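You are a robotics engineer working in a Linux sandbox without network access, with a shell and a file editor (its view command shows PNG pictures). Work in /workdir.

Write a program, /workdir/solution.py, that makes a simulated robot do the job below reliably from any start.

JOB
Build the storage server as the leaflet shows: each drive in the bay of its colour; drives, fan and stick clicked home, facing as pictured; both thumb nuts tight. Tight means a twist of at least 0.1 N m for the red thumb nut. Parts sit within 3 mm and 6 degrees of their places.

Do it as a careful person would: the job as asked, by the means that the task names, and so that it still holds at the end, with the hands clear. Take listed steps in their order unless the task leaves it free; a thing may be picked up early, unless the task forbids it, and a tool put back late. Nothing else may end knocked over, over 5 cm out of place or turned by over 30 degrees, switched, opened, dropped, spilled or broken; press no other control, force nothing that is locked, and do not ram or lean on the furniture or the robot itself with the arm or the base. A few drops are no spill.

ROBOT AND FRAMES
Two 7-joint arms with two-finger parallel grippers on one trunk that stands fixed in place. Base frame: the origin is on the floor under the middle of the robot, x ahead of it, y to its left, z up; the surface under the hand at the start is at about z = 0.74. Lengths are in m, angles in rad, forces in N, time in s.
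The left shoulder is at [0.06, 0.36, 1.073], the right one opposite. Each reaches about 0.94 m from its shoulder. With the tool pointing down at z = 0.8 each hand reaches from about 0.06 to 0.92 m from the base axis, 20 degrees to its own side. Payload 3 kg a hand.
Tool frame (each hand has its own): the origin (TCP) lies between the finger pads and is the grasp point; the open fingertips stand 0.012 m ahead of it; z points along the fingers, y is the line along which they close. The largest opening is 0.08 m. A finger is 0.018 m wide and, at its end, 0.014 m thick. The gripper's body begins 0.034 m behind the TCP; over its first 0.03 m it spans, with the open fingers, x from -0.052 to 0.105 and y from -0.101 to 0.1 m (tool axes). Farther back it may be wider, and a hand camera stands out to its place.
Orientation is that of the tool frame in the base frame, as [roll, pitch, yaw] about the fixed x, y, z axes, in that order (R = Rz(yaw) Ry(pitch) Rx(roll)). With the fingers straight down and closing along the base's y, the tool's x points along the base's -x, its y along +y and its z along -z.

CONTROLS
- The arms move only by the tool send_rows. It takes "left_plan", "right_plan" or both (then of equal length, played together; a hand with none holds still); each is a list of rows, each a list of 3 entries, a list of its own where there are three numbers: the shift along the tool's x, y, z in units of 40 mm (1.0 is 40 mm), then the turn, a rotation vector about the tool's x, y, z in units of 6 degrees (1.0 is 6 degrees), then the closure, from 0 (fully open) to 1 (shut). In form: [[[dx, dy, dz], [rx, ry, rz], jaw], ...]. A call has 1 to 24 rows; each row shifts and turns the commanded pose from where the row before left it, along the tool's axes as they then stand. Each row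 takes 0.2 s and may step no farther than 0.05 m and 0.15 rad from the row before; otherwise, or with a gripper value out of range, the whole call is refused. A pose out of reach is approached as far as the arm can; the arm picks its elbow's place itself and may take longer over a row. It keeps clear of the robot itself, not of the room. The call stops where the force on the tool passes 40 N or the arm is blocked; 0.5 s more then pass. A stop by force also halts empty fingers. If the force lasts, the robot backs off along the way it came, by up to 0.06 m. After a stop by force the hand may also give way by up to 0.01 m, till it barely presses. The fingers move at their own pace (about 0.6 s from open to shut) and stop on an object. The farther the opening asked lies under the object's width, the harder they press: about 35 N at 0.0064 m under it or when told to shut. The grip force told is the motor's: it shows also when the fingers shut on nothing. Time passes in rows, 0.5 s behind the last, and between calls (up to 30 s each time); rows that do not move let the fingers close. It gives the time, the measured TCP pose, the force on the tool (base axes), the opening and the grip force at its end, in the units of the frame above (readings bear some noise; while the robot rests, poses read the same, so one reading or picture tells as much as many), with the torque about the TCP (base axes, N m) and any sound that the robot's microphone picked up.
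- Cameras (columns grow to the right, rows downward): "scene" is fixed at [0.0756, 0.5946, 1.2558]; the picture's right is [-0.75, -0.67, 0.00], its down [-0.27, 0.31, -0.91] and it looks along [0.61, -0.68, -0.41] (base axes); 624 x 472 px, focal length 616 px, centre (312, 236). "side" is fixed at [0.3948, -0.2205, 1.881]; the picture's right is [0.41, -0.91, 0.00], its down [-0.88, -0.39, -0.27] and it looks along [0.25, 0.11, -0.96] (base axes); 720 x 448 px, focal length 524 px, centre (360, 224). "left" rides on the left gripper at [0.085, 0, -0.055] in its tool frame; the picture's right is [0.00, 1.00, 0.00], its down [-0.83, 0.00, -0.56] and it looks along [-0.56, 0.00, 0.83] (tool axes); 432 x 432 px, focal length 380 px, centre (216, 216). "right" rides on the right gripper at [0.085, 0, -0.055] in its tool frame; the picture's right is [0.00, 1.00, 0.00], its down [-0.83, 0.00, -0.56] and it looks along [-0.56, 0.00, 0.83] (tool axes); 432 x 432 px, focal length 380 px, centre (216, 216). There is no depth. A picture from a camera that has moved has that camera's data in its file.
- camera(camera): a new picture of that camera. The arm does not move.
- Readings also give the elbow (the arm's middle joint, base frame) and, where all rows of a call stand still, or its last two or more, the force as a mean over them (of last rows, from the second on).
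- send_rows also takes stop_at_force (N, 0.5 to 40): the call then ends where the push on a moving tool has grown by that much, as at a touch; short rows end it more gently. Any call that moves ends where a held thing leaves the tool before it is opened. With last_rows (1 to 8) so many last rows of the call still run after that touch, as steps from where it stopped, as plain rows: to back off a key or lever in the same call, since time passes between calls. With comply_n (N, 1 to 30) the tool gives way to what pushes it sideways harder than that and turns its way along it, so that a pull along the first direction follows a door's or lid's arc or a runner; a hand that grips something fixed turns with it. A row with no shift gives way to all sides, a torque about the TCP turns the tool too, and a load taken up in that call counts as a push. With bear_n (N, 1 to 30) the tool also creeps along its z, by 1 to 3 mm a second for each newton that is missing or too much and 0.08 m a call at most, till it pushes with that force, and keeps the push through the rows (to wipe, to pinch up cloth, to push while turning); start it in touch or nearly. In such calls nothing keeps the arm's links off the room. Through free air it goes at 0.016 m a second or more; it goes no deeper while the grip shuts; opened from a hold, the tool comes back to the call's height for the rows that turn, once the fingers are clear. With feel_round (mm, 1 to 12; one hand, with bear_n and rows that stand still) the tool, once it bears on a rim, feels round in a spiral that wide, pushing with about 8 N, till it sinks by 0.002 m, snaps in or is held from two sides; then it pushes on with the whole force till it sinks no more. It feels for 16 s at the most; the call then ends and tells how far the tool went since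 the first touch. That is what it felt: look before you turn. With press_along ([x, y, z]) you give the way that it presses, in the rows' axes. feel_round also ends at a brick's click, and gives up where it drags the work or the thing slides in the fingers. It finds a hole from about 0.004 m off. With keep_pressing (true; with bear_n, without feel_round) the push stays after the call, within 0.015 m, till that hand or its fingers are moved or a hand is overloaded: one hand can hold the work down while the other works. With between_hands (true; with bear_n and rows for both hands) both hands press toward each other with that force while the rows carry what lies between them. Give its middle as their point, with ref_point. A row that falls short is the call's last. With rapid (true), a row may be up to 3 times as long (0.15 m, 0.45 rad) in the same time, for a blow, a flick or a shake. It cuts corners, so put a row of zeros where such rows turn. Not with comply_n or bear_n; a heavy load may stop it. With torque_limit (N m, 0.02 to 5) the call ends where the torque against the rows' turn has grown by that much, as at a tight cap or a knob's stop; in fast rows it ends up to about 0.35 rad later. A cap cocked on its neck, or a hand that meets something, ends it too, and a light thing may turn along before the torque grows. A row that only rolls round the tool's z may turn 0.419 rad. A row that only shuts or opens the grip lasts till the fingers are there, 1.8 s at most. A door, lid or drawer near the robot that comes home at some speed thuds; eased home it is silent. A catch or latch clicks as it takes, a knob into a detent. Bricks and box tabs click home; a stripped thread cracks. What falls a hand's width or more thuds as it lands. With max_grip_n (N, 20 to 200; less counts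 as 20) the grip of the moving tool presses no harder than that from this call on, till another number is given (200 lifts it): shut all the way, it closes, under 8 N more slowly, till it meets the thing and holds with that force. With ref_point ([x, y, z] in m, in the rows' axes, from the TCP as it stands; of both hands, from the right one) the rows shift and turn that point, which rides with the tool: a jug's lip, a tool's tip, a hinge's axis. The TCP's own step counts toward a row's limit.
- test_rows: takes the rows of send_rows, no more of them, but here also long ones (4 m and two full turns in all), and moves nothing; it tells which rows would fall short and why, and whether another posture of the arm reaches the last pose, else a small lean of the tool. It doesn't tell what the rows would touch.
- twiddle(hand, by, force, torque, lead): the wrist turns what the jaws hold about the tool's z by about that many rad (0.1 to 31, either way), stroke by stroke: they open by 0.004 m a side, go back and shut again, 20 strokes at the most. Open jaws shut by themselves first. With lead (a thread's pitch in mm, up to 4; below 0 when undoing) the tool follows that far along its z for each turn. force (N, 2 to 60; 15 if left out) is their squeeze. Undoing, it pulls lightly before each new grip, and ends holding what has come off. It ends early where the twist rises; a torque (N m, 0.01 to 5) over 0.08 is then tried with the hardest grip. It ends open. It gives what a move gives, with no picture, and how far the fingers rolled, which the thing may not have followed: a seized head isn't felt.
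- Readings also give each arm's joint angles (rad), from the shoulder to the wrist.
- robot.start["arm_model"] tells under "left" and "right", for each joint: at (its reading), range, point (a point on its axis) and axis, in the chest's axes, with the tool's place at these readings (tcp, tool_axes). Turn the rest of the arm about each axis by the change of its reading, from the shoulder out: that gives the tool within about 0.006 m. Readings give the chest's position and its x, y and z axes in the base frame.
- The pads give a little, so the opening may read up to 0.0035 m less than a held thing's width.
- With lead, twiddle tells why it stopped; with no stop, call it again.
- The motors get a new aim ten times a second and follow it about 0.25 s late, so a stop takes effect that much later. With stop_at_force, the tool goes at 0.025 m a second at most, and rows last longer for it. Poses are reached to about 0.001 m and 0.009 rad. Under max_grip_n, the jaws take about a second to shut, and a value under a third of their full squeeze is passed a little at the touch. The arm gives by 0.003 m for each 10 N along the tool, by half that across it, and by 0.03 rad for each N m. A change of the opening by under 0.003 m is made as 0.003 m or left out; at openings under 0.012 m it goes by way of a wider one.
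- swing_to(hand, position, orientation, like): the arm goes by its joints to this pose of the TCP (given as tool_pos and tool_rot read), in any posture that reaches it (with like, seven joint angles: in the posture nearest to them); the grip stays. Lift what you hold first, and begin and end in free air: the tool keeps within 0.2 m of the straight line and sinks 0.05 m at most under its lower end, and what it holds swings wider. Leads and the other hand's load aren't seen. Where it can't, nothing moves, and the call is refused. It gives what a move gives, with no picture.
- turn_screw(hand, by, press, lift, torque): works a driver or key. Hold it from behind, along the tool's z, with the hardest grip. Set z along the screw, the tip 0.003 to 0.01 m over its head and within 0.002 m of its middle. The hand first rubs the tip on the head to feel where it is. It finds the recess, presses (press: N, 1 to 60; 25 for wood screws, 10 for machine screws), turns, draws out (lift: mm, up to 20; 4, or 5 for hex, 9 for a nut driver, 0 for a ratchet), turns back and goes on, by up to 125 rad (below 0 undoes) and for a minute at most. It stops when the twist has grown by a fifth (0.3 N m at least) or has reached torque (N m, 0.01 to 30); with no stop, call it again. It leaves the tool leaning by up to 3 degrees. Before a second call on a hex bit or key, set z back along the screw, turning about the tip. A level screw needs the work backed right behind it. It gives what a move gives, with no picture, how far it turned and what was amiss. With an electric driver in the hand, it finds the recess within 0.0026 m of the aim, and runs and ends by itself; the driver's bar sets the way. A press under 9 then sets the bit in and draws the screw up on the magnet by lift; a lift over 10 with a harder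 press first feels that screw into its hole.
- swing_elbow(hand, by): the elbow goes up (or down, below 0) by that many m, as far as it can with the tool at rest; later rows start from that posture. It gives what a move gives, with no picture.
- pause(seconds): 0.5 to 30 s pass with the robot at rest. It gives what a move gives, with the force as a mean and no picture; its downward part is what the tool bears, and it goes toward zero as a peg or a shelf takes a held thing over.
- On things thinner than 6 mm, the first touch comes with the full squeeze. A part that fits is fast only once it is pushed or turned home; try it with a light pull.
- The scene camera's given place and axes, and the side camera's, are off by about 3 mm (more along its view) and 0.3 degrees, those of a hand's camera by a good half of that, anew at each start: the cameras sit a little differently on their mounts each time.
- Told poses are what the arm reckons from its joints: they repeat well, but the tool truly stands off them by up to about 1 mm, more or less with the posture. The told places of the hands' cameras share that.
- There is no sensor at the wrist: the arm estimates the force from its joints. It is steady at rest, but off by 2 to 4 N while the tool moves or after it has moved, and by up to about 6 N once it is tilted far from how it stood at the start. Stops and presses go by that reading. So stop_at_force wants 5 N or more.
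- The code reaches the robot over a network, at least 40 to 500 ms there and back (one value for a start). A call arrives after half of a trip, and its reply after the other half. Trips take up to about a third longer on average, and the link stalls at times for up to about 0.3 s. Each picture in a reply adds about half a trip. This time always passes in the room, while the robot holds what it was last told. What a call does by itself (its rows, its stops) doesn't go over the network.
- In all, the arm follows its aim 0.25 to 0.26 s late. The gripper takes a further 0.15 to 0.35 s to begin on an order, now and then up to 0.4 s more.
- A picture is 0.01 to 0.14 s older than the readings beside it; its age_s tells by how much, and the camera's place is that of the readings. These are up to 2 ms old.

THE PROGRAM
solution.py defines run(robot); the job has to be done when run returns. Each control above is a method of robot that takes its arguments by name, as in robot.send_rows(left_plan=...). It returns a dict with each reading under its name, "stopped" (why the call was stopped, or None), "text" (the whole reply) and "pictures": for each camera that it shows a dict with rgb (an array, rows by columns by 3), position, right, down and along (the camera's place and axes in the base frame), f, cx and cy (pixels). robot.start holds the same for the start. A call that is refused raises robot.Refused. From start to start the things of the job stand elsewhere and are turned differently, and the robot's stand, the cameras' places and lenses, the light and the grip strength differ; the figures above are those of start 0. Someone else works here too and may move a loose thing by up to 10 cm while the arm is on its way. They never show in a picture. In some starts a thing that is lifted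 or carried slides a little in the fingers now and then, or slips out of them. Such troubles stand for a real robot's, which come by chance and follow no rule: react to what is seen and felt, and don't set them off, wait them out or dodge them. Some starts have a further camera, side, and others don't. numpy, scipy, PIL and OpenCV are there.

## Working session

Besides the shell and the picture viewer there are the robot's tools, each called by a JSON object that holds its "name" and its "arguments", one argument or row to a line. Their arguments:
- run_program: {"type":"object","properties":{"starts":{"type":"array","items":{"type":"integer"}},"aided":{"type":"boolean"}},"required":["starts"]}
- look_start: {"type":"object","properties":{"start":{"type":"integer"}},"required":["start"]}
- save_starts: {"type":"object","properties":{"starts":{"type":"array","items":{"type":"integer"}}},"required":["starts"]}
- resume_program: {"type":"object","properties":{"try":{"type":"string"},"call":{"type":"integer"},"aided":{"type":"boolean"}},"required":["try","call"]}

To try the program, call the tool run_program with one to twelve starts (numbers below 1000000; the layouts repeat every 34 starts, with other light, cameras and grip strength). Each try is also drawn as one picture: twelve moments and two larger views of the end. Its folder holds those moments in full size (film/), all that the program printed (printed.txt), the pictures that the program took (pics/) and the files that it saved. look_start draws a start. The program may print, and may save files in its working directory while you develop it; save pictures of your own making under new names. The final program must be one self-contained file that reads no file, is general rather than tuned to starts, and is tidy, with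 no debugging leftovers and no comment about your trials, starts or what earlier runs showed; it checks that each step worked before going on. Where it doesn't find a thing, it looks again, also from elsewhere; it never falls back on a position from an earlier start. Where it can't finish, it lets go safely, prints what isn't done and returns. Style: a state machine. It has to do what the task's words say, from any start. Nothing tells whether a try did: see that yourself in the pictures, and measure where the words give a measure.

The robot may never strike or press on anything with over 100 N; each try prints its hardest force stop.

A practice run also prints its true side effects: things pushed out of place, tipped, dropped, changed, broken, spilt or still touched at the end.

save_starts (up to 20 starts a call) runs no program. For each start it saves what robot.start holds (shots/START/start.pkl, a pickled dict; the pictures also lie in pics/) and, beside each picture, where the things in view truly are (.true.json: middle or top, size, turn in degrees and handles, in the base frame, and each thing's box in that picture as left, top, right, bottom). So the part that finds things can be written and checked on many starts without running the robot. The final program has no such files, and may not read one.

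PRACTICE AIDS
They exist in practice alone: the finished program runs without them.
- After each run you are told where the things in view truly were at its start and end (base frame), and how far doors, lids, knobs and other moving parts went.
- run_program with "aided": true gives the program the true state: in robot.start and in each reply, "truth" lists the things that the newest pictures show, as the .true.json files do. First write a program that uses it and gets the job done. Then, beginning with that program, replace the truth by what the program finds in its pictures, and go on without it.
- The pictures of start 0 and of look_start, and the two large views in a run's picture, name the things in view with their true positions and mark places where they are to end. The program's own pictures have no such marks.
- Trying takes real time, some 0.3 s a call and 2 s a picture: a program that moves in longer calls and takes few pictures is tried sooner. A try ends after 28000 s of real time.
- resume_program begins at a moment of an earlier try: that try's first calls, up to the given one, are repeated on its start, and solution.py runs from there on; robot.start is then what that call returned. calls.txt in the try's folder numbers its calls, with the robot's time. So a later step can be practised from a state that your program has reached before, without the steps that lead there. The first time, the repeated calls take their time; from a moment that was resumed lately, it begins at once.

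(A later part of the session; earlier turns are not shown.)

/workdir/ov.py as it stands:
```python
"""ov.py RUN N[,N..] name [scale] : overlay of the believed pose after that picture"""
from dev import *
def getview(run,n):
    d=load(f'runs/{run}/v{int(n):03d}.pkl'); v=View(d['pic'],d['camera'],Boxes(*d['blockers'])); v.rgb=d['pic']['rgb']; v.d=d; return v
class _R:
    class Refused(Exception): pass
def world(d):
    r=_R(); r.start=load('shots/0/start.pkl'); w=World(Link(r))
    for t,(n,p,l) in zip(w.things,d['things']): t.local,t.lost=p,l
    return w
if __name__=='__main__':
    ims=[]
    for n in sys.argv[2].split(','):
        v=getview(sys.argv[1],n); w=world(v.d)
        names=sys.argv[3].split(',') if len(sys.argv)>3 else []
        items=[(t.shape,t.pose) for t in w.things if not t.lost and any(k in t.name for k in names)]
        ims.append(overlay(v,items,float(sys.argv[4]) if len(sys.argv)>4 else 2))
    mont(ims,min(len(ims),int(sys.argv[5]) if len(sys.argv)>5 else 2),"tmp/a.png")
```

```bash
cd /workdir; sed -n 535,575p runs/054_start1144/log.txt | cut -c1-260; ls runs/054_start1144 | head -20; ls runs/054_start1144/film
```

```text
   #319 t1062 r 14 {'stop_at_force': 10} p[ 768.9 -563.8   53.3] F[3.  1.6 2.2] gap38.0/0 
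   #320 picture right
      locate thumb nut True [0.78, 0.79, 0.66, 0.57, 0.52, 0.5, 0.51, 0.55, 0.67, 0.66, 0.61, 0.5, 0.51, 0.66, 0.67] (769.4,-562.3,0.1 h-90.0 l0.0) d[-1.8  1.3  0. ][ 0.   0.1 -0. ] 1.9s
   #321 t1066 r 6 {'stop_at_force': 10} p[ 769.7 -561.5   13.4] F[1.1 1.9 1.9] gap38.0/0 
   #322 t1068 r 2  p[ 769.6 -561.6   13.5] F[0.9 1.9 1.9] gap17.0/25 
   #323 t1070 r 7 {'stop_at_force': 25} p[ 770.1 -561.7   25.1] F[1.1 0.1 0.7] gap17.0/25 
CARRY thumb nut
   #324 t1076 r 24  p[ 766.6 -311.1   27.2] F[ 0.9  1.2 -1.3] gap17.0/25 
   #325 t1081 r 24  p[ 747.1 -132.6  127.3] F[ 0.3  1.6 -1.1] gap17.0/25 
   #326 t1086 r 21  p[666.5  37.9 175.4] F[3.4 0.8 0.7] gap17.0/24 
   #327 picture right
      gauge thumb nut 0.59  (666.8,38.0,162.5 h-90.0 l0.0) d[-0.   0.5  0.2][-0.7 -0.2  0. ] 0.0s
      refine chassis 0.79  (667.5,-77.1,1.9 h-90.3 l0.5) d[-0.2 -0.1 -0.8][ 0.2  0.1 -0.1] 0.1s
   #328 t1088 r 3 {'stop_at_force': 8} p[667.1  39.6 163.7] F[1.7 2.8 2.8] gap17.0/25 
   #329 picture right
      gauge thumb nut 0.62  (667.4,39.4,150.9 h-90.4 l0.0) d[ 0.  -0.2  0.1][-0.2 -0.1  0. ] 0.0s
      refine chassis 0.67  (667.4,-77.4,1.8 h-90.2 l0.3) d[ 0.3 -0.  -0.1][-0.  -0.1  0.1] 0.1s
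INSERT thumb nut
   #330 t1090 r 10 {'stop_at_force': 9} p[667.8  38.9 157.4] F[2.8 1.9 1.5] gap17.0/25 stopped in row 10 (right hand): the force on the tool changed by as much as was asked; the commanded pose now lies on the row's line, as far along as the tool got
SCREW thumb nut
   #331 t1110 r twiddle {'by': 20, 'force': 15, 'torque': 0.2, 'lead': 0.8} p[667.8  39.5 154.4] F[ 2.   1.2 -1.3] gap4.4/22 heard: thud, thud | fingers rolled: 1.047 | strokes: 1 | stopped: the grip shut on nothing
   #332 t1112 r 7  p[668.2  39.3 187.3] F[ 1.   2.2 -0.1] gap30.4/0 
CHECK thumb nut
   #333 picture right
      refine chassis 0.77  (668.0,-78.3,1.3 h-90.3 l0.4) d[ 0.9  0.6 -0.5][ 0.2 -0.  -0.1] 0.1s
      locate thumb nut False [0.04, 0.0, 0.0, 0.0, 0.0, 0.0, 0.0, 0.0, 0.0, 0.0, 0.0, 0.0, 0.0, 0.0, 0.0, 0.0, 0.0, 0.0, 0.0, 0.0, 0.0, 0.0, 0.0, 0.0, 0.0, 0.0, 0.0, 0.0, 0.0, 0.01, 0.04, 0.02, 0.02, 0.02, 0.01, 0.05, 0.05, 0.03, 0.04, 0.05, 0.01, 0.02, 0.01] 
TROUBLE the thumb nut is not home
RECOVER thumb nut
CHOOSE 
SURVEY 
   #334 t1118 r 22  p[ 451.1 -501.2  378.7] F[ 2.2  2.6 -0.3] gap30.4/0 
   #335 t1123 l 24  p[511.7 405.6 400.4] F[ 0.  -1.6 -0.6] gap79.6/0 
   #336 t1127 l 14  p[547.2 349.1 411.5] F[-0.3 -1.5  1.2] gap79.6/0 
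   #337 picture left
   #338 t1130 l 9  p[547.3  90.9 411.4] F[-0.2 -1.5  1.3] gap79.6/0 
   #339 picture left
   #340 t1135 l 24  p[485.2 349.1 391.5] F[ 0.9 -1.5  1.2] gap79.6/0 
   #341 t1138 l 14  p[448.3 500.6 379. ] F[ 0.7 -1.6  0.2] gap79.6/0 
   #342 t1144 r 24  p[ 511.6 -278.6  398.3] F[ 2.2  1.8 -0.5] gap79.6/0 
   #343 t1147 r 14  p[ 547.2 -149.6  410.6] F[2.  3.2 2.7] gap79.6/0 
   #344 picture right
calls.txt
film
film.png
log.txt
pics
printed.txt
s013.pkl
s034.pkl
s044.pkl
s064.pkl
s074.pkl
s080.pkl
s101.pkl
s124.pkl
s143.pkl
s161.pkl
s189.pkl
s213.pkl
s237.pkl
s260.pkl
00_0s.png
01_69s.png
02_129s.png
03_202s.png
04_288s.png
05_413s.png
06_642s.png
07_879s.png
08_1135s.png
09_1330s.png
10_1642s.png
11_1873s.png
```

```bash
cd /workdir; cat src/g_job.py
```

```text
# ---------------------------------------------------------------- the job

class State(enum.Enum):
    (SURVEY, CHOOSE, SLIDE, DRAG, PICK, HAND_OVER, CARRY, SET_DOWN, INSERT, REGRIP,
     PRESS, TAMP, SCREW, CHECK, RECOVER, FINISH, DONE) = range(17)


class Step:
    """A place in the chassis, the things that may go there, and how they are made fast.

    The hand lets go short of the place where it would touch a neighbour. Over that goal lies the mouth of a slot
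    that the thing is tucked into, and the thing may stand proud by so much before it is made fast. Where the lid
    would hide the place from the hand's camera, the hand first stops at a lookout. All are in mm."""

    def __init__(self, things, position, fastening, proud, any_way=False, short=0.0, mouth=0.0, lookout=(0, 0, 0)):
        self.things, self.seat, self.fastening, self.any_way = things, shift(*np.multiply(position, MM)), fastening, any_way
        self.proud, self.short, self.mouth, self.lookout = proud * MM, short * MM, mouth * MM, np.multiply(lookout, MM)
        self.felt, self.done, self.misses, self.pushes = False, False, 0, 0

    def fits(self, grip):
        """A nut is screwed on with the hand along its axis."""
        return self.fastening is not State.SCREW or grip.straight


def leaflet_steps(world):
    lid_top = POST_TOP + LID_THICKNESS
    return [*(Step([drive], (x, 0, DECK), State.PRESS, 18) for drive, x in zip(world.drives, BAYS.values())),
            Step([world.fan], (FAN_X, 0, DECK), State.PRESS, 0, short=12, mouth=4),
            Step([world.filter], (FILTER_X, 0, DECK), State.TAMP, 12, mouth=18),
            *(Step(world.panels, (0, y, DECK), State.TAMP, 10, mouth=16) for y in (GROOVE_Y, -GROOVE_Y)),
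            Step([world.lid], (0, 0, POST_TOP), None, 3, any_way=True),
            *(Step(world.nuts, (x, 0, lid_top), State.SCREW, 5.9, any_way=True) for x in (POST_X, -POST_X)),
            Step([world.stick], (*PORT, DECK), State.PRESS, 6, lookout=(0, -14, 42))]


def station(x, y, lean, yaw=0):
    """The tool's pose from which its camera looks down on the bench."""
    return shift(x, y, BENCH_Z + 0.56) @ turn(z=yaw * DEG) @ turn(y=-lean * DEG) @ frame(rotation=[[0, -1, 0], [-1, 0, 0], [0, 0, -1]]) @ inverse(CAMERA)


STATIONS = [[station(0.57, 0.3, 10), station(0.57, 0.04, 10), station(0.57, -0.2, 10), station(0.6, -0.42, 10, -15)],
            [station(0.78, -0.48, 0, -15), station(0.78, -0.25, 0), station(0.78, 0.0, 0), station(0.78, 0.27, 0)]]
NUT_PITCH = 0.8
TWISTS = ((15, 0.2), (15, 0.2), (40, 0.2), (40, 0.18), (40, 0.16), (40, 0.14), (40, 0.14))
PATIENCE = 80
REPEAT_COST = 0.4
LOOSE_PLAY = (2.5 * MM, 2 * MM, 3 * DEG)


def moved(before, after):
    distance, angle = apart(before, after)
    return distance > 12 * MM or angle > 12 * DEG


class Build:
    """The state machine. Each state's method does its part and returns the next state."""

    def __init__(self, robot):
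        self.link = Link(robot)
        self.world = World(self.link)
        self.planner = Planner(self.world)
        self.steps = leaflet_steps(self.world)
        self.step = self.thing = self.plan = self.tool = None
        self.aligned = self.unsure = False
        self.keep_out = Boxes()
        self.effort = self.surveys = 0

    def run(self):
        state = State.SURVEY
        while state is not State.DONE:
            self.effort += 1
            if self.effort > 2 * PATIENCE:
                state = State.FINISH
            try:
                state = getattr(self, state.name.lower())()
            except Exception as trouble:
                print(f"{state.name}: {trouble}")
                self.effort += 5
                state = State.RECOVER

    # ------------------------------------------------------------ moves

    def travel(self, arm, goal):
        if arm.wandered > (1.2 if self.world.load(arm) else 0.6):
            self.park(arm)
        self.go(arm, goal)

    def go(self, arm, goal):
        if sum(apart(arm.pose, goal)) > 5 * MM:
            arm.way_out = UP
            poses = self.planner.route(arm, goal)
            stopped = arm.follow(poses) if poses else "no free way"
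            if stopped or moved(arm.pose, goal):
                raise Trouble(f"the {arm.side} hand did not arrive: {stopped}")

    def skim(self, thing, goal):
        """Carries the thing close over the others until the tool is over the goal, if there is such a way. Returns whether it did."""
        arm = thing.carrier
        route = self.planner.low_route(thing, held(thing), arm.pose, goal)
        ways = ([raised(pose, extra) for pose in route.poses] for extra in (0, 0.015, 0.04))
        poses = next((way for way in ways if self.planner.room(arm, way) > 2 * MM), None)
        if not poses:
            return False
        poses, arm.way_out = [arm.pose, *arm.chain.between(arm.pose, poses[0], 0.012), *poses[1:]], UP
        summit = len(poses) - int(np.argmax([round(pose[2, 3], 4) for pose in poses[::-1]]))
        stopped = arm.follow(poses[1:summit]) or arm.follow(poses[summit:], stop_at_force=12)
        self.feel_load(arm)
        if stopped:
            raise Trouble(f"the {arm.side} hand did not get through: {stopped}")
        return True

    def park(self, arm):
        goal = shift(0.45, -0.5 * arm.chain.sign, BENCH_Z + 0.38) @ DOWN
        if moved(arm.pose, goal):
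            self.go(arm, goal)
        if arm.wandered > 0.3:
            arm.straighten()

    def rise(self, arm):
        """Lifts the hand over the things the way it came, gently at first."""
        height = above(arm.pose, self.planner.riding(arm))[2, 3] - arm.pose[2, 3]
        if height > 5 * MM:
            clear, top = (raised(arm.pose, by, arm.way_out) for by in (min(0.04, height), height))
            stopped = arm.follow(arm.chain.between(arm.pose, clear, 0.006) + arm.chain.between(clear, top, 0.02))
            self.feel_load(arm)
            if stopped and stopped != OUT_OF_REACH:
                raise Trouble(f"the {arm.side} hand could not rise: {stopped}")

    def descend(self, arm, goal, force=8, step=0.012, up=UP):
        """Goes over the goal and down to it, stopping at a touch. Returns the height that is left."""
        over, arm.way_out = raised(goal, arm.pose[2, 3] - goal[2, 3], up), up
        arm.follow(arm.chain.between(arm.pose, over, 0.012) + [over] + arm.chain.between(over, goal, step), stop_at_force=force)
        self.feel_load(arm)
        return arm.pose[2, 3] - goal[2, 3]

    def come_down(self, arm, goal, force=8, up=UP):
        if self.descend(arm, goal, force, up=up) > 3 * MM:
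            raise Trouble(f"the {arm.side} hand met something on its way down")

    def withdraw(self, arm):
        """Draws a hand back along its fingers until it is clear of what the other one holds, slowly while it may rub."""
        load = self.world.load(self.world.other(arm))
        for _ in range(3):
            if load and arm.hand().at(arm.pose).gap(load.solid) < 15 * MM:
                arm.follow([arm.pose @ shift(z=-back * MM) for back in (*range(3, 40, 3), 50, 65, 80)])

    def feel_load(self, arm):
        load = self.world.load(arm)
        if load and arm.empty:
            raise Trouble(f"the {load.name} slipped out")

    def reach_for(self, thing, arm, grip):
        """Brings the open hand down round the thing and shuts it. Returns False if the thing had moved."""
        world, planned = self.world, thing.pose
        grip.cost += REPEAT_COST
        self.park(world.other(arm))
        obstacles = world.solids(thing, world.bench, world.rack)
        arm.opening = grip.release
        for opening in np.clip(grip.width + np.array([12, 20]) * MM, grip.release, FULL_OPENING):
            hand = arm.hand(opening).at(planned @ grip.approach)
            if not grip.roll and hand.gap(obstacles) > 4 * MM and lowest(hand) > BENCH_Z - MM:
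                arm.opening = opening
        self.travel(arm, above(planned @ grip.approach, arm.hand()))
        for lift in (0.04, 0.0):
            view = world.picture(arm)
            if view.frames(view.project((thing.pose @ grip.pose)[:3, 3])[0], 30):
                if not world.locate(thing, [view]) or moved(planned, thing.pose):
                    self.rise(arm)
                    return False
            if grip.snug and not lift:
                self.straddle(thing, arm, thing.pose @ grip.pose)
            else:
                up = grip.way_out(thing.pose)
                self.come_down(arm, shift(*lift * up) @ thing.pose @ grip.approach, 10, up)
        self.take(thing, arm, grip)
        return True

    def straddle(self, thing, arm, tool):
        """Gets the jaws round a thing as wide as their opening.

        With the hand rolled a little, one finger feels the thing's top. The other, beside it, shoves it into line."""
        up = max(np.r_[thing.pose[:3, :3].T, -thing.pose[:3, :3].T], key=lambda axis: axis[2])
        obstacles = self.world.solids(thing, self.world.bench)
        side = max((1, -1), key=lambda side: thing.solid.at(shift(*0.004 * up - 0.012 * side * tool[:3, 1])).gap(obstacles))
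        across = side * tool[:3, 1]
        tip = min(place(tool, [(x, side * FULL_OPENING / 2, FINGERTIP) for x in (-9 * MM, 9 * MM)]), key=lambda point: point @ up)
        depth = ((thing.solid.corners() - tip) @ up).max() / MM

        def pose(out, under, roll=1.5):
            return shift(*tip + (out * across + (depth - under) * up) * MM) @ turn(*roll * DEG * np.cross(up, across)) @ shift(*-tip) @ tool

        def under():
            return depth - (place(arm.pose @ inverse(tool), tip) - tip) @ up / MM

        self.come_down(arm, pose(2.5, -4))
        self.descend(arm, pose(2.5, 7), 5, 1 * MM)
        touch = under()
        for start, end in ((2.5, -4), (-4, -6), (-6, -8), (-8, -10)):
            path = [pose(start, touch - 1), pose(end, touch - 1), pose(end - 0.5, touch + 1), pose(end - 0.5, depth, 0)]
            stopped = arm.creep(path, 34)
            if under() > touch + min(4, 0.45 * depth):
                break
            if not stopped:
                arm.send([inverse(path[-1]) @ path[-2]])

    def tuck(self, thing, goal, step):
        """Lowers a long thing into its slot. One corner goes in first and finds the slot's end, then the rest swings down.

        Of a panel it is the corner under the hand, whose place is known best."""
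        arm, tool, mouth = thing.carrier, inverse(thing.local), step.mouth
        half = thing.shape.solid.half[0] * [1, 1, 0]
        corner = np.sign(tool[:3, 3]) * half * (half == half.max()) * (1 if thing in self.world.panels else -1)
        along, across = unit(corner), unit(np.cross(UP, corner))

        def pose(inside, height, aside=0, tilt=8.3 * DEG):
            return goal @ shift(*corner + (aside * across - inside * along) * MM + height * UP) @ turn(*tilt * across) @ shift(*-corner) @ tool

        slack = 1.5 * (step.misses % 3)
        sway, beyond = 0.012 * half.max() / MM + slack / 3, 0.7 + 0.013 * half.max() / MM + slack
        path = [pose(4 + slack, mouth + under * MM, side * sway) for under, side in ((3, 0), (0, 0), (-1.5, 1), (-3, -1), (-5, 1), (-9, 0))]
        arm.creep(path + [pose(-beyond, mouth - 9 * MM), pose(-beyond, max(mouth - 12 * MM, 0), tilt=0)], 20)

    def probe(self, arm, goal, step):
        """Tries for the opening at points round the goal, lifting in between, for rubbing would tip the thing. Returns the last aim."""
        aim = goal
        for angle in np.array([180, 0, 270, 90]) + 45 * (step.misses % 2):
            if arm.pose[2, 3] - goal[2, 3] > step.proud:
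                aim = shift(*place(turn(z=angle * DEG), X * (1.7 + 0.4 * min(step.misses, 3)) * MM)) @ goal
                arm.follow([raised(arm.pose, by * MM) for by in (2, 5)])
                self.descend(arm, raised(aim, -3 * MM), 9, 1.2 * MM)
        return aim

    def take(self, thing, arm, grip):
        arm.set_opening(max(grip.width - 8 * MM, 0))
        if not -min(4 * MM, 0.6 * grip.width) < arm.gap - grip.width < 2.5 * MM + 0.012 * abs(grip.roll):
            arm.set_opening(min(max(arm.gap, grip.width) + 10 * MM, FULL_OPENING))
            raise Trouble(f"the {arm.side} hand missed the {thing.name}")
        arm.width = grip.width
        miss = (inverse(arm.pose) @ thing.pose @ grip.approach)[:3, 3] * [1, 0, 1]
        askew = thing.fallen and not thing.poise and not square(thing.pose)
        thing.play = LOOSE_PLAY if askew else (1.2 * MM, 0.1 * MM, 0.4 * DEG + min(thing.shape.lean, DEG))
        thing.carrier, thing.local = arm, shift(*miss) @ inverse(grip.pose)

    def let_go(self, arm):
        thing = self.world.load(arm)
        thing.put(thing.pose)
        arm.set_opening(loose(arm.width))

    def over_top(self, thing, arm, grip, height):
        """Brings the shut fingertips this high over the thing's top."""
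        self.park(self.world.other(arm))
        arm.opening = 0.0
        self.travel(arm, above(thing.pose @ grip.pose, arm.hand()))
        self.descend(arm, raised(thing.pose @ grip.pose, height), up=grip.way_out(thing.pose))

    def over_seated(self, thing):
        """Gets ready to press on a thing in the chassis. Returns the arm and its pose in touch with the seated thing."""
        self.step.pushes += 1
        holds = self.planner.holds(thing, raised(thing.pose, 2 * MM), self.planner.every_hold(thing.presses))
        if not holds:
            raise Trouble(f"no way to press the {thing.name}")
        _, arm, grip = holds[0]
        self.over_top(thing, arm, grip, self.step.short + 6 * MM)
        return arm, thing.pose @ grip.pose

    def find_chassis(self, views):
        """Measures the chassis anew. If its edges are in sight but not where they were, it has to be looked for."""
        self.unsure = 0 < self.world.refine(self.world.chassis, views) <= FAIR_SHARE
        if self.unsure:
            raise Trouble("the chassis has moved")

    def seat(self, thing):
        """Takes the thing to be in the place of this step, whichever way round it was put there."""
        seats = [self.world.chassis.pose @ self.step.seat @ spin for spin in thing.alike]
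        thing.put(min(seats, key=lambda seat: sum(apart(seat, thing.pose))), self.world.chassis)

    def errands(self):
        """The things that may be moved now, each with its step: nuts out of the server's way, any drive, or the next on the leaflet."""
        world, steps = self.world, [step for step in self.steps if not step.done]
        steps = sorted((step for step in steps if step.things[0] in world.drives), key=lambda step: not step.things[0].fallen) or steps[:1]
        errands = [] if world.lid.carrier else [(nut, None) for nut in self.planner.stranded(self.keep_out)]
        for step in steps:
            seat, loose_things = world.chassis.pose @ step.seat, [thing for thing in step.things if thing.carrier is None]
            errands += [(thing, step) for thing in sorted(loose_things, key=lambda thing: apart(thing.pose, seat)[0])]
< truncated lines 287-305 >
...rn self.put_back(thing)
        self.plan = planner.haul(thing, carry)
        return self.plan and State.DRAG

    def put_back(self, thing):
        """A held thing that can't go on returns to where it was taken or to a free place, to be taken another way."""
        self.effort += 5
        self.plan = self.planner.direct(thing, [held(thing)], [thing.origin]) or self.planner.righting(thing, [held(thing)], self.keep_out)
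        if not self.plan:
            raise Trouble(f"no way to move the {thing.name}")
        return State.CARRY

    # ------------------------------------------------------------ states

    def survey(self):
        """Looks over the bench, and again from other places while something is missing."""
        world, views = self.world, []
        aside = (0, 0.05, -0.05)[self.surveys % 3]
        self.surveys += 1
        for stations in STATIONS:
            for pose in stations:
                arm = world.arms[int(pose[1, 3] < -0.1)]
                if not world.load(arm):
                    self.park(world.other(arm))
                    arm.opening = 0.05 if arm.camera_offset is None else FULL_OPENING
                    self.travel(arm, shift(0, aside, -abs(aside)) @ pose)
                    views.append(world.picture(arm))
            world.chassis.lost, self.unsure = world.chassis.lost or self.unsure, False
            missing = [thing.name for thing in world.things if thing.lost and not world.locate(thing, views)]
            if not missing:
                return State.CHOOSE
        raise Trouble(f"not found: {', '.join(missing)}")

    def choose(self):
        """Decides what is to be moved next."""
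        world, planner = self.world, self.planner
        if any(map(world.load, world.arms)):
            if self.effort > PATIENCE:
                return self.put_back(self.thing)
            return State.SURVEY if self.unsure else self.arrange(self.thing, self.step)
        if self.effort > PATIENCE:
            return State.FINISH
        if self.unsure or any(thing.lost for thing in world.things):
            return State.SURVEY
        distance, angle = apart(world.chassis.pose, planner.stand())
        if not self.aligned and distance < 15 * MM and angle < 5 * DEG:
            self.aligned, self.effort = True, 0
        if self.aligned:
            self.keep_out, errands = SERVER.at(world.chassis.pose), self.errands()
        else:
            self.plan, blockers, swept = planner.slide_path()
            self.keep_out, errands = Boxes.joined([SERVER.at(planner.stand()), swept]), [(thing, None) for thing in blockers]
        if not errands:
            return State.FINISH if self.aligned else State.SLIDE
        for thing, step in errands:
            state = self.arrange(thing, step)
            if state:
                return state
        self.thing.lost = True
        raise Trouble(f"no way to take the {self.thing.name}")

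    def drag(self):
        """Slides a thing that can't be gripped where it lies to a better place, under the shut fingertips."""
        (_, arm, grip), way = self.plan
        self.effort += 8
        self.over_top(self.thing, arm, grip, 6 * MM)
        arm.creep([raised(arm.pose, -0.014)], 6)
        pressing = raised(arm.pose, -3 * MM)
        arm.follow([pressing, *arm.chain.between(pressing, shift(*way) @ pressing, 5 * MM)], stop_at_force=25)
        self.thing.put(shift(*(arm.pose - pressing)[:2, 3]) @ self.thing.pose)
        self.rise(arm)
        self.world.locate(self.thing, [self.world.picture(arm)])
        return State.CHOOSE

    def slide(self):
        """Slides the chassis toward its stand, holding it by a bay and taking some of its weight."""
        chassis = self.world.chassis
        (_, arm, grip), poses = self.planner.slide_hold(self.plan)
        if self.reach_for(chassis, arm, grip):
            steps = [inverse(a @ grip.pose) @ b @ grip.pose for a, b in zip(poses, poses[1:])]
            stopped = arm.follow(list(itertools.accumulate(steps, np.matmul, initial=raised(arm.pose, 4 * MM))))
            self.let_go(arm)
            self.rise(arm)
            self.world.locate(chassis, [self.world.picture(arm)])
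            if stopped:
                raise Trouble(f"the chassis stuck: {stopped}")
        return State.CHOOSE

    def pick(self):
        """Takes the thing and tries it with a light pull. One that holds fast in its place has clicked or is on its thread.

        A fan that was pressed all the way down and still comes out has the wrong edge on top."""
        thing, step, (_, arm, grip) = self.thing, self.step, self.plan.first
        if not self.reach_for(thing, arm, grip):
            return State.CHOOSE
        thing.origin, start = thing.pose, arm.pose
        in_place = step and step.fastening in (State.PRESS, State.SCREW) and apart(thing.pose, self.world.chassis.pose @ step.seat)[0] < 6 * MM
        arm.way_out = arm.way_out if grip.along_fingers else UP
        fast = arm.creep([raised(start, LIFT, arm.way_out)], 9 if in_place else 25)
        self.feel_load(arm)
        if thing.fallen and thing in self.world.panels:
            return self.missed()
        if not fast and in_place and step.pushes and thing is self.world.fan:
            thing.local = thing.local @ FAN_TURNS[1]
            return State.CHOOSE
        if not fast:
            return State.HAND_OVER if self.plan.second else State.CARRY
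        self.descend(arm, start)
        if in_place and step.fastening is State.SCREW:
            return State.SCREW
        self.let_go(arm)
        self.rise(arm)
        if not in_place:
            raise Trouble(f"the {thing.name} is stuck")
        step.felt = True
        self.seat(thing)
        return State.CHECK

    def hand_over(self):
        world, thing = self.world, self.thing
        giver, (_, taker, grip) = thing.carrier, self.plan.second
        self.rise(giver)
        self.travel(giver, self.plan.meeting @ inverse(thing.local))
        world.gauge(thing, [world.picture(giver)])
        taker.opening = min(grip.width + 12 * MM, FULL_OPENING)
        self.travel(taker, thing.pose @ grip.pose @ shift(z=-0.06))
        view = world.picture(taker)
        seen, _ = fit(thing.shape, thing.pose, [view], Boxes(), thing.shape.middle(thing.pose), [2 * MM] * 3 + [1 * DEG] * 3)
        if taker.follow(taker.chain.between(taker.pose, seen @ grip.pose @ shift(z=-0.04), 0.012)
                        + [seen @ grip.pose @ shift(z=z) for z in np.linspace(-0.04, 0, 5)], stop_at_force=8):
            raise Trouble("the hands met at the handover")
        thing.put(seen, giver)
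        self.take(thing, taker, grip)
        giver.set_opening(loose(giver.width))
        self.withdraw(giver)
        self.feel_load(taker)
        world.gauge(thing, [world.picture(taker)])
        self.park(giver)
        return State.CHOOSE

    def carry(self):
        """Brings the thing just over its goal and measures both. Panels, whose tilt in the fingers can't be seen, go high."""
        world, thing, step = self.world, self.thing, self.plan.final and self.step
        arm, chassis, goal = thing.carrier, world.chassis, self.plan.goal
        seat, planned, entry = inverse(chassis.pose) @ goal, goal @ inverse(thing.local), self.planner.entry(thing, goal)
        self.park(world.other(arm))
        lookout = chassis.pose[:3, :3] @ step.lookout if step else np.zeros(3)
        if thing in world.panels or not self.skim(thing, shift(*lookout) @ raised(planned, entry)):
            self.rise(arm)
            over = above(shift(*lookout) @ planned, self.planner.riding(arm))
            if not self.planner.route(arm, over):
                return self.put_back(thing)
            self.travel(arm, over)
        for near in (False, True):
            views = [world.picture(arm)]
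            self.feel_load(arm)
            world.gauge(thing, views)
            if step and thing is not world.lid and not (near and lookout.any()):
                self.find_chassis(views)
                goal = chassis.pose @ seat
            self.tool = goal @ inverse(thing.local)
            if moved(planned, self.tool):
                self.rise(arm)
                return State.CHOOSE
            if not near and self.descend(arm, raised(self.tool, entry)) > 3 * MM:
                return self.missed()
        return State.INSERT if step else State.SET_DOWN

    def missed(self):
        """The held thing met something too early."""
        self.thing.play = LOOSE_PLAY
        if self.step:
            self.step.misses += 1
            if self.thing in self.world.panels:
                return State.REGRIP
        raise Trouble(f"the {self.thing.name} did not reach its place")

    def set_down(self):
        arm = self.thing.carrier
        self.descend(arm, raised(self.tool, -3 * MM), 9, 2 * MM)
        self.let_go(arm)
        self.thing.fallen |= not square(self.thing.pose)
        self.rise(arm)
        self.world.locate(self.thing, [self.world.picture(arm)])
        return State.CHOOSE

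    def insert(self):
        """Lowers the thing into its place, feeling for the opening if it has to."""
        thing, step, arm, tool = self.thing, self.step, self.thing.carrier, self.tool
        self.link.clicked, step.pushes = False, 0
        if step.mouth:
            self.tuck(thing, tool @ thing.local, step)
        self.descend(arm, raised(tool, -3 * MM), 9, (1.2 if thing is self.world.stick else 2) * MM)
        if thing is self.world.stick:
            tool = self.probe(arm, tool, step)
        elif arm.pose[2, 3] - tool[2, 3] > step.proud and not step.mouth:
            arm.send([np.eye(4)] * 2, bear_n=8, feel_round=5, press_along=(-UP @ arm.pose[:3, :3]).tolist())
            self.feel_load(arm)
        left = arm.pose[2, 3] - tool[2, 3]
        pushed = step.fastening is State.PRESS and not step.short and not self.link.clicked
        if left > step.proud or pushed and left < MM:
            return self.missed()
        if step.fastening is State.SCREW:
            return State.SCREW
        if pushed:
            self.descend(arm, raised(tool, -10 * MM), 34, 1 * MM)
        step.felt = step.fastening is State.PRESS and self.link.clicked
        self.let_go(arm)
        self.seat(thing)
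        self.rise(arm)
        return step.fastening if step.fastening and not step.felt else State.CHECK

    def regrip(self):
        """Stands a panel, which may have slid in the fingers unseen, on the deck beside its groove and takes it anew."""
        thing, arm = self.thing, self.thing.carrier
        grip = min(thing.grips, key=lambda grip: sum(apart(grip.pose, inverse(thing.local))))
        self.effort += 5
        self.rise(arm)
        stand = self.plan.goal @ shift(y=9 * MM * np.sign(self.step.seat[1, 3]))
        self.descend(arm, raised(stand @ grip.pose, 0.03))
        self.descend(arm, raised(stand @ grip.pose, -4 * MM), 14, 2 * MM)
        self.let_go(arm)
        thing.put(stand)
        arm.follow([raised(arm.pose, 6 * MM)])
        self.descend(arm, stand @ grip.pose)
        self.take(thing, arm, grip)
        self.rise(arm)
        return State.CHOOSE if self.effort > PATIENCE else State.CARRY

    def press(self):
        """Presses the thing down with the shut fingertips, ever more firmly, until it snaps home."""
        arm, goal = self.over_seated(self.thing)
        for force, pace in ((34, 1 * MM), (40, 2 * MM)):
            if not self.link.clicked:
                self.descend(arm, raised(goal, -16 * MM), force, pace)
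        self.rise(arm)
        self.step.felt = self.link.clicked
        return State.CHECK

    def tamp(self):
        """Presses lightly on the thing's top and feels that it is where it should be."""
        arm, goal = self.over_seated(self.thing)
        self.step.felt = abs(self.descend(arm, raised(goal, -6 * MM), 14, 1.5 * MM) - 6 * MM) < 2.5 * MM
        self.rise(arm)
        return State.CHECK

    def screw(self):
        """Runs the nut down its stud until the twist rises."""
        arm = self.thing.carrier
        self.seat(self.thing)
        arm.exact, arm.opening = None, 0.03
        for squeeze, torque in TWISTS:
            why = self.link.call("twiddle", hand=arm.side, by=20, force=squeeze, torque=torque, lead=NUT_PITCH)["text"].partition("stopped:")[2]
            if why:
                break
        self.step.felt = "torque asked" in why
        self.rise(arm)
        return State.CHECK

    def check(self):
        """The step is done if the thing was felt to go home and isn't seen elsewhere. Else it is pressed again, or counts as loose."""
        world, thing, step = self.world, self.thing, self.step
        arm = min(world.arms, key=lambda arm: apart(arm.pose, thing.pose)[0])
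        views = [world.picture(arm)]
        if step.fastening:
            world.refine(world.chassis, views)
        seat = thing.pose
        thing.fallen, thing.origin = bool(step.fastening) and not step.felt, seat
        seen = thing not in world.panels and world.locate(thing, views)
        step.felt |= seen and not step.fastening
        in_place = not seen or apart(seat, thing.pose)[0] < step.short + 9 * MM and thing.pose[2, 2] > np.cos(7 * DEG)
        if in_place and (step.felt or step.fastening in (State.PRESS, State.TAMP) and step.pushes < 2):
            thing.put(seat, world.chassis)
            if not step.felt:
                return step.fastening
            if thing is world.lid:
                world.merge_lid()
            step.done, self.effort = True, 0
            return State.CHOOSE
        thing.carrier, thing.local, step.felt = None, thing.pose, False
        raise Trouble(f"the {thing.name} is not home")

    def recover(self):
        """Frees the hands. A thing that slipped out has to be found again."""
        world = self.world
        for arm in world.arms:
            load = world.load(arm)
            if load and (arm.empty or load is world.chassis):
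                self.let_go(arm)
                load.lost, load.fallen = True, load is not world.chassis
                load.seat = self.step and self.step.seat
            self.withdraw(arm)
            self.rise(arm)
        return State.CHECK if self.step and not self.step.done and self.thing.carrier is world.chassis else State.CHOOSE

    def finish(self):
        """Sets down whatever is still held, clears the hands and tells what is left undone."""
        for arm in self.world.arms:
                if self.world.load(arm):
                    self.descend(arm, raised(arm.pose, BENCH_Z - lowest(self.planner.riding(arm).at(arm.pose))), 15)
                    self.let_go(arm)
                self.rise(arm)
                self.park(arm)
        undone = [step.things[0].name for step in self.steps if not step.done]
        print(f"Not done: {', '.join(undone)}" if undone else "The server is built.")
        return State.DONE


def run(robot):
    Build(robot).run()
```

```bash
cd /workdir; cat tmp/show.py; PYTHONPATH=$PYTHONPATH:. python tmp/show.py 054_start1144 320 327 329 333; grep -n "thumb nut" runs/054_start1144/log.txt | head -40 | cut -c1-220
```

```text
"""show.py RUN N:x0,y0,x1,y1 ... : crops"""
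from ov import *
ims=[]
for a in sys.argv[2:]:
    n,_,box=a.partition(':'); v=getview(sys.argv[1],n)
    x0,y0,x1,y1=map(int,box.split(',')) if box else (0,0,432,432)
    ims.append(crop(v.rgb,x0,y0,x1,y1,520/(x1-x0),0.8))
mont(ims,min(len(ims),2),'tmp/a.png')
32:      locate thumb nut True [0.0, 0.8, 0.62, 0.6, 0.6, 0.63, 0.65, 0.62, 0.64, 0.61, 0.63, 0.64, 0.63, 0.61, 0.62] (625.5,-150.8,0.0 h-90.0 l0.0) d 24.8s
33:      locate thumb nut True [0.0, 0.72, 0.64, 0.61, 0.64, 0.63, 0.65, 0.61, 0.65, 0.61, 0.63, 0.64, 0.63, 0.63, 0.59] (898.6,-215.9,0.0 h-90.0 l0.0) d 19.1s
81:   plan thumb nut relay right cost0.75 tool(625.5,-150.8,13.5 h-135.0 l0.0) goal(769.6,-562.8,0.0 h-90.0 l0.0)  4.1s
82:PICK thumb nut
88:      locate thumb nut True [0.82, 0.83, 0.59, 0.51, 0.48, 0.61, 0.57, 0.5, 0.54, 0.5, 0.56, 0.58, 0.52, 0.55, 0.65] (625.6,-149.5,0.0 h-90.0 l0.0) d[-1.4  0.1 -0. ][0. 0. 0.] 3.0s
91:      locate thumb nut True [0.81, 0.82, 0.7, 0.64, 0.47, 0.52, 0.53, 0.5, 0.52, 0.52, 0.52, 0.54, 0.52, 0.68, 0.7] (626.3,-148.5,0.0 h-90.0 l0.1) d[-1.   0.8  0. ][ 0. -0. -0.] 1.8s
95:CARRY thumb nut
100:      gauge thumb nut 0.63  (770.6,-562.8,13.2 h-90.1 l0.2) d[-0.3  0.2  0.2][-0.7 -0.8  0. ] 0.0s
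103:      gauge thumb nut 0.61  (769.4,-563.0,5.8 h-90.0 l0.0) d[ 0.1 -0.1  0.1][-0.1 -0.1 -0. ] 0.0s
104:SET_DOWN thumb nut
109:      locate thumb nut True [0.8, 0.81, 0.58, 0.49, 0.54, 0.58, 0.54, 0.57, 0.58, 0.49, 0.56, 0.56, 0.54, 0.53, 0.66] (769.0,-563.4,0.1 h-90.0 l0.0) d[ 0.4 -1.1 -0.5][-0.  0. -0.] 1.5s
126:   plan thumb nut relay right cost3.89 tool(898.6,-215.9,16.2 h15.0 l23.0) goal(669.6,-543.0,0.0 h30.0 l0.0)  4.2s
127:PICK thumb nut
130:      locate thumb nut True [0.78, 0.78, 0.53, 0.51, 0.57, 0.57, 0.51, 0.53, 0.53, 0.51, 0.58, 0.57, 0.54, 0.53, 0.67] (895.8,-215.1,0.0 h-90.0 l0.0) d[-0.8 -2.8  0. ][0. 0. 0.] 2.0s
133:      locate thumb nut True [0.74, 0.74, 0.52, 0.49, 0.47, 0.48, 0.49, 0.49, 0.52, 0.48, 0.46, 0.47, 0.48, 0.49, 0.67] (894.8,-216.4,0.0 h-90.0 l0.1) d[ 1.3 -1.   0. ][0.1 0.  0. ] 2.9s
136:RECOVER thumb nut
467:   plan thumb nut relay right cost4.69 tool(891.0,-223.0,15.7 h60.1 l45.1) goal(749.4,-442.8,0.0 h-90.0 l0.0)  5.7s
468:PICK thumb nut
472:      locate thumb nut True [0.79, 0.8, 0.54, 0.55, 0.56, 0.54, 0.54, 0.53, 0.56, 0.56, 0.53, 0.55, 0.56, 0.57, 0.65] (896.0,-215.9,0.0 h-90.0 l0.1) d[-0.5  1.2 -0. ][-0.  0. -0.] 1.2s
475:      locate thumb nut True [0.71, 0.71, 0.47, 0.51, 0.48, 0.48, 0.51, 0.49, 0.49, 0.46, 0.48, 0.47, 0.49, 0.51, 0.63] (895.4,-216.2,0.0 h-90.0 l0.1) d[ 0.3 -0.6 -0. ][-0. -0.  0.] 1.4s
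479:CARRY thumb nut
483:      gauge thumb nut 0.67  (750.1,-444.2,14.8 h-89.8 l0.0) d[ 0.3 -0.1 -0.2][-0.2 -0.5  0. ] 0.0s
486:      gauge thumb nut 0.66  (749.7,-442.8,6.1 h-90.3 l0.0) d[ 0.  -0.   0.1][-0.1 -0.1 -0. ] 0.0s
487:SET_DOWN thumb nut
492:      locate thumb nut True [0.79, 0.79, 0.55, 0.55, 0.56, 0.54, 0.55, 0.55, 0.57, 0.56, 0.55, 0.56, 0.54, 0.54, 0.66] (750.9,-442.8,0.0 h-89.6 l0.0) d[-0.2  0.7  0.6][-0.  0. -0.] 1.2s
494:   plan thumb nut seat right cost0.80 tool(750.9,-442.8,13.6 h-74.6 l0.0) goal(667.4,-195.2,137.5 h-90.2 l0.2)  3.0s
495:PICK thumb nut
499:      locate thumb nut True [0.81, 0.81, 0.58, 0.51, 0.49, 0.54, 0.52, 0.5, 0.48, 0.42, 0.54, 0.57, 0.48, 0.55, 0.68] (750.9,-442.3,0.0 h-89.6 l0.0) d[-0.4  0.  -0. ][-0. -0. -0.] 2.2s
502:      locate thumb nut True [0.8, 0.8, 0.67, 0.67, 0.54, 0.52, 0.66, 0.67, 0.67, 0.49, 0.54, 0.51, 0.52, 0.66, 0.68] (750.5,-440.7,0.0 h-89.6 l0.0) d[-1.7 -0.5  0. ][ 0. -0. -0.] 4.1s
506:CARRY thumb nut
511:      gauge thumb nut 0.49  (666.8,-195.6,157.2 h-90.4 l0.0) d[-0.  -0.   0.3][ 0.1 -0.6 -0. ] 0.0s
515:      gauge thumb nut 0.46  (667.2,-196.0,149.5 h-89.8 l0.0) d[0.3 0.1 0.2][ 0.  -0.2  0. ] 0.1s
517:INSERT thumb nut
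520:SCREW thumb nut
525:CHECK thumb nut
528:      locate thumb nut True [0.8, 0.0, 0.0, 0.0, 0.0, 0.0, 0.0, 0.0, 0.0, 0.0, 0.0, 0.0, 0.0, 0.0, 0.0] (666.0,-194.6,138.9 h-90.2 l0.3) d[-0.5 -1.2  0.7][-0.  0. -0.] 0.2s
530:   plan thumb nut seat right cost0.90 tool(769.1,-563.4,13.6 h-180.0 l0.0) goal(668.0,39.0,139.4 h-90.2 l0.3)  3.2s
531:PICK thumb nut
534:      locate thumb nut True [0.8, 0.8, 0.57, 0.5, 0.53, 0.53, 0.53, 0.52, 0.57, 0.52, 0.52, 0.57, 0.49, 0.5, 0.66] (768.1,-564.1,0.1 h-90.0 l0.0) d[ 0.7 -0.9 -0. ][ 0. -0. -0.] 2.3s
537:      locate thumb nut True [0.78, 0.79, 0.66, 0.57, 0.52, 0.5, 0.51, 0.55, 0.67, 0.66, 0.61, 0.5, 0.51, 0.66, 0.67] (769.4,-562.3,0.1 h-90.0 l0.0) d[-1.8  1.3  0. ][ 0.   0.1 -0. ] 1.9s
```

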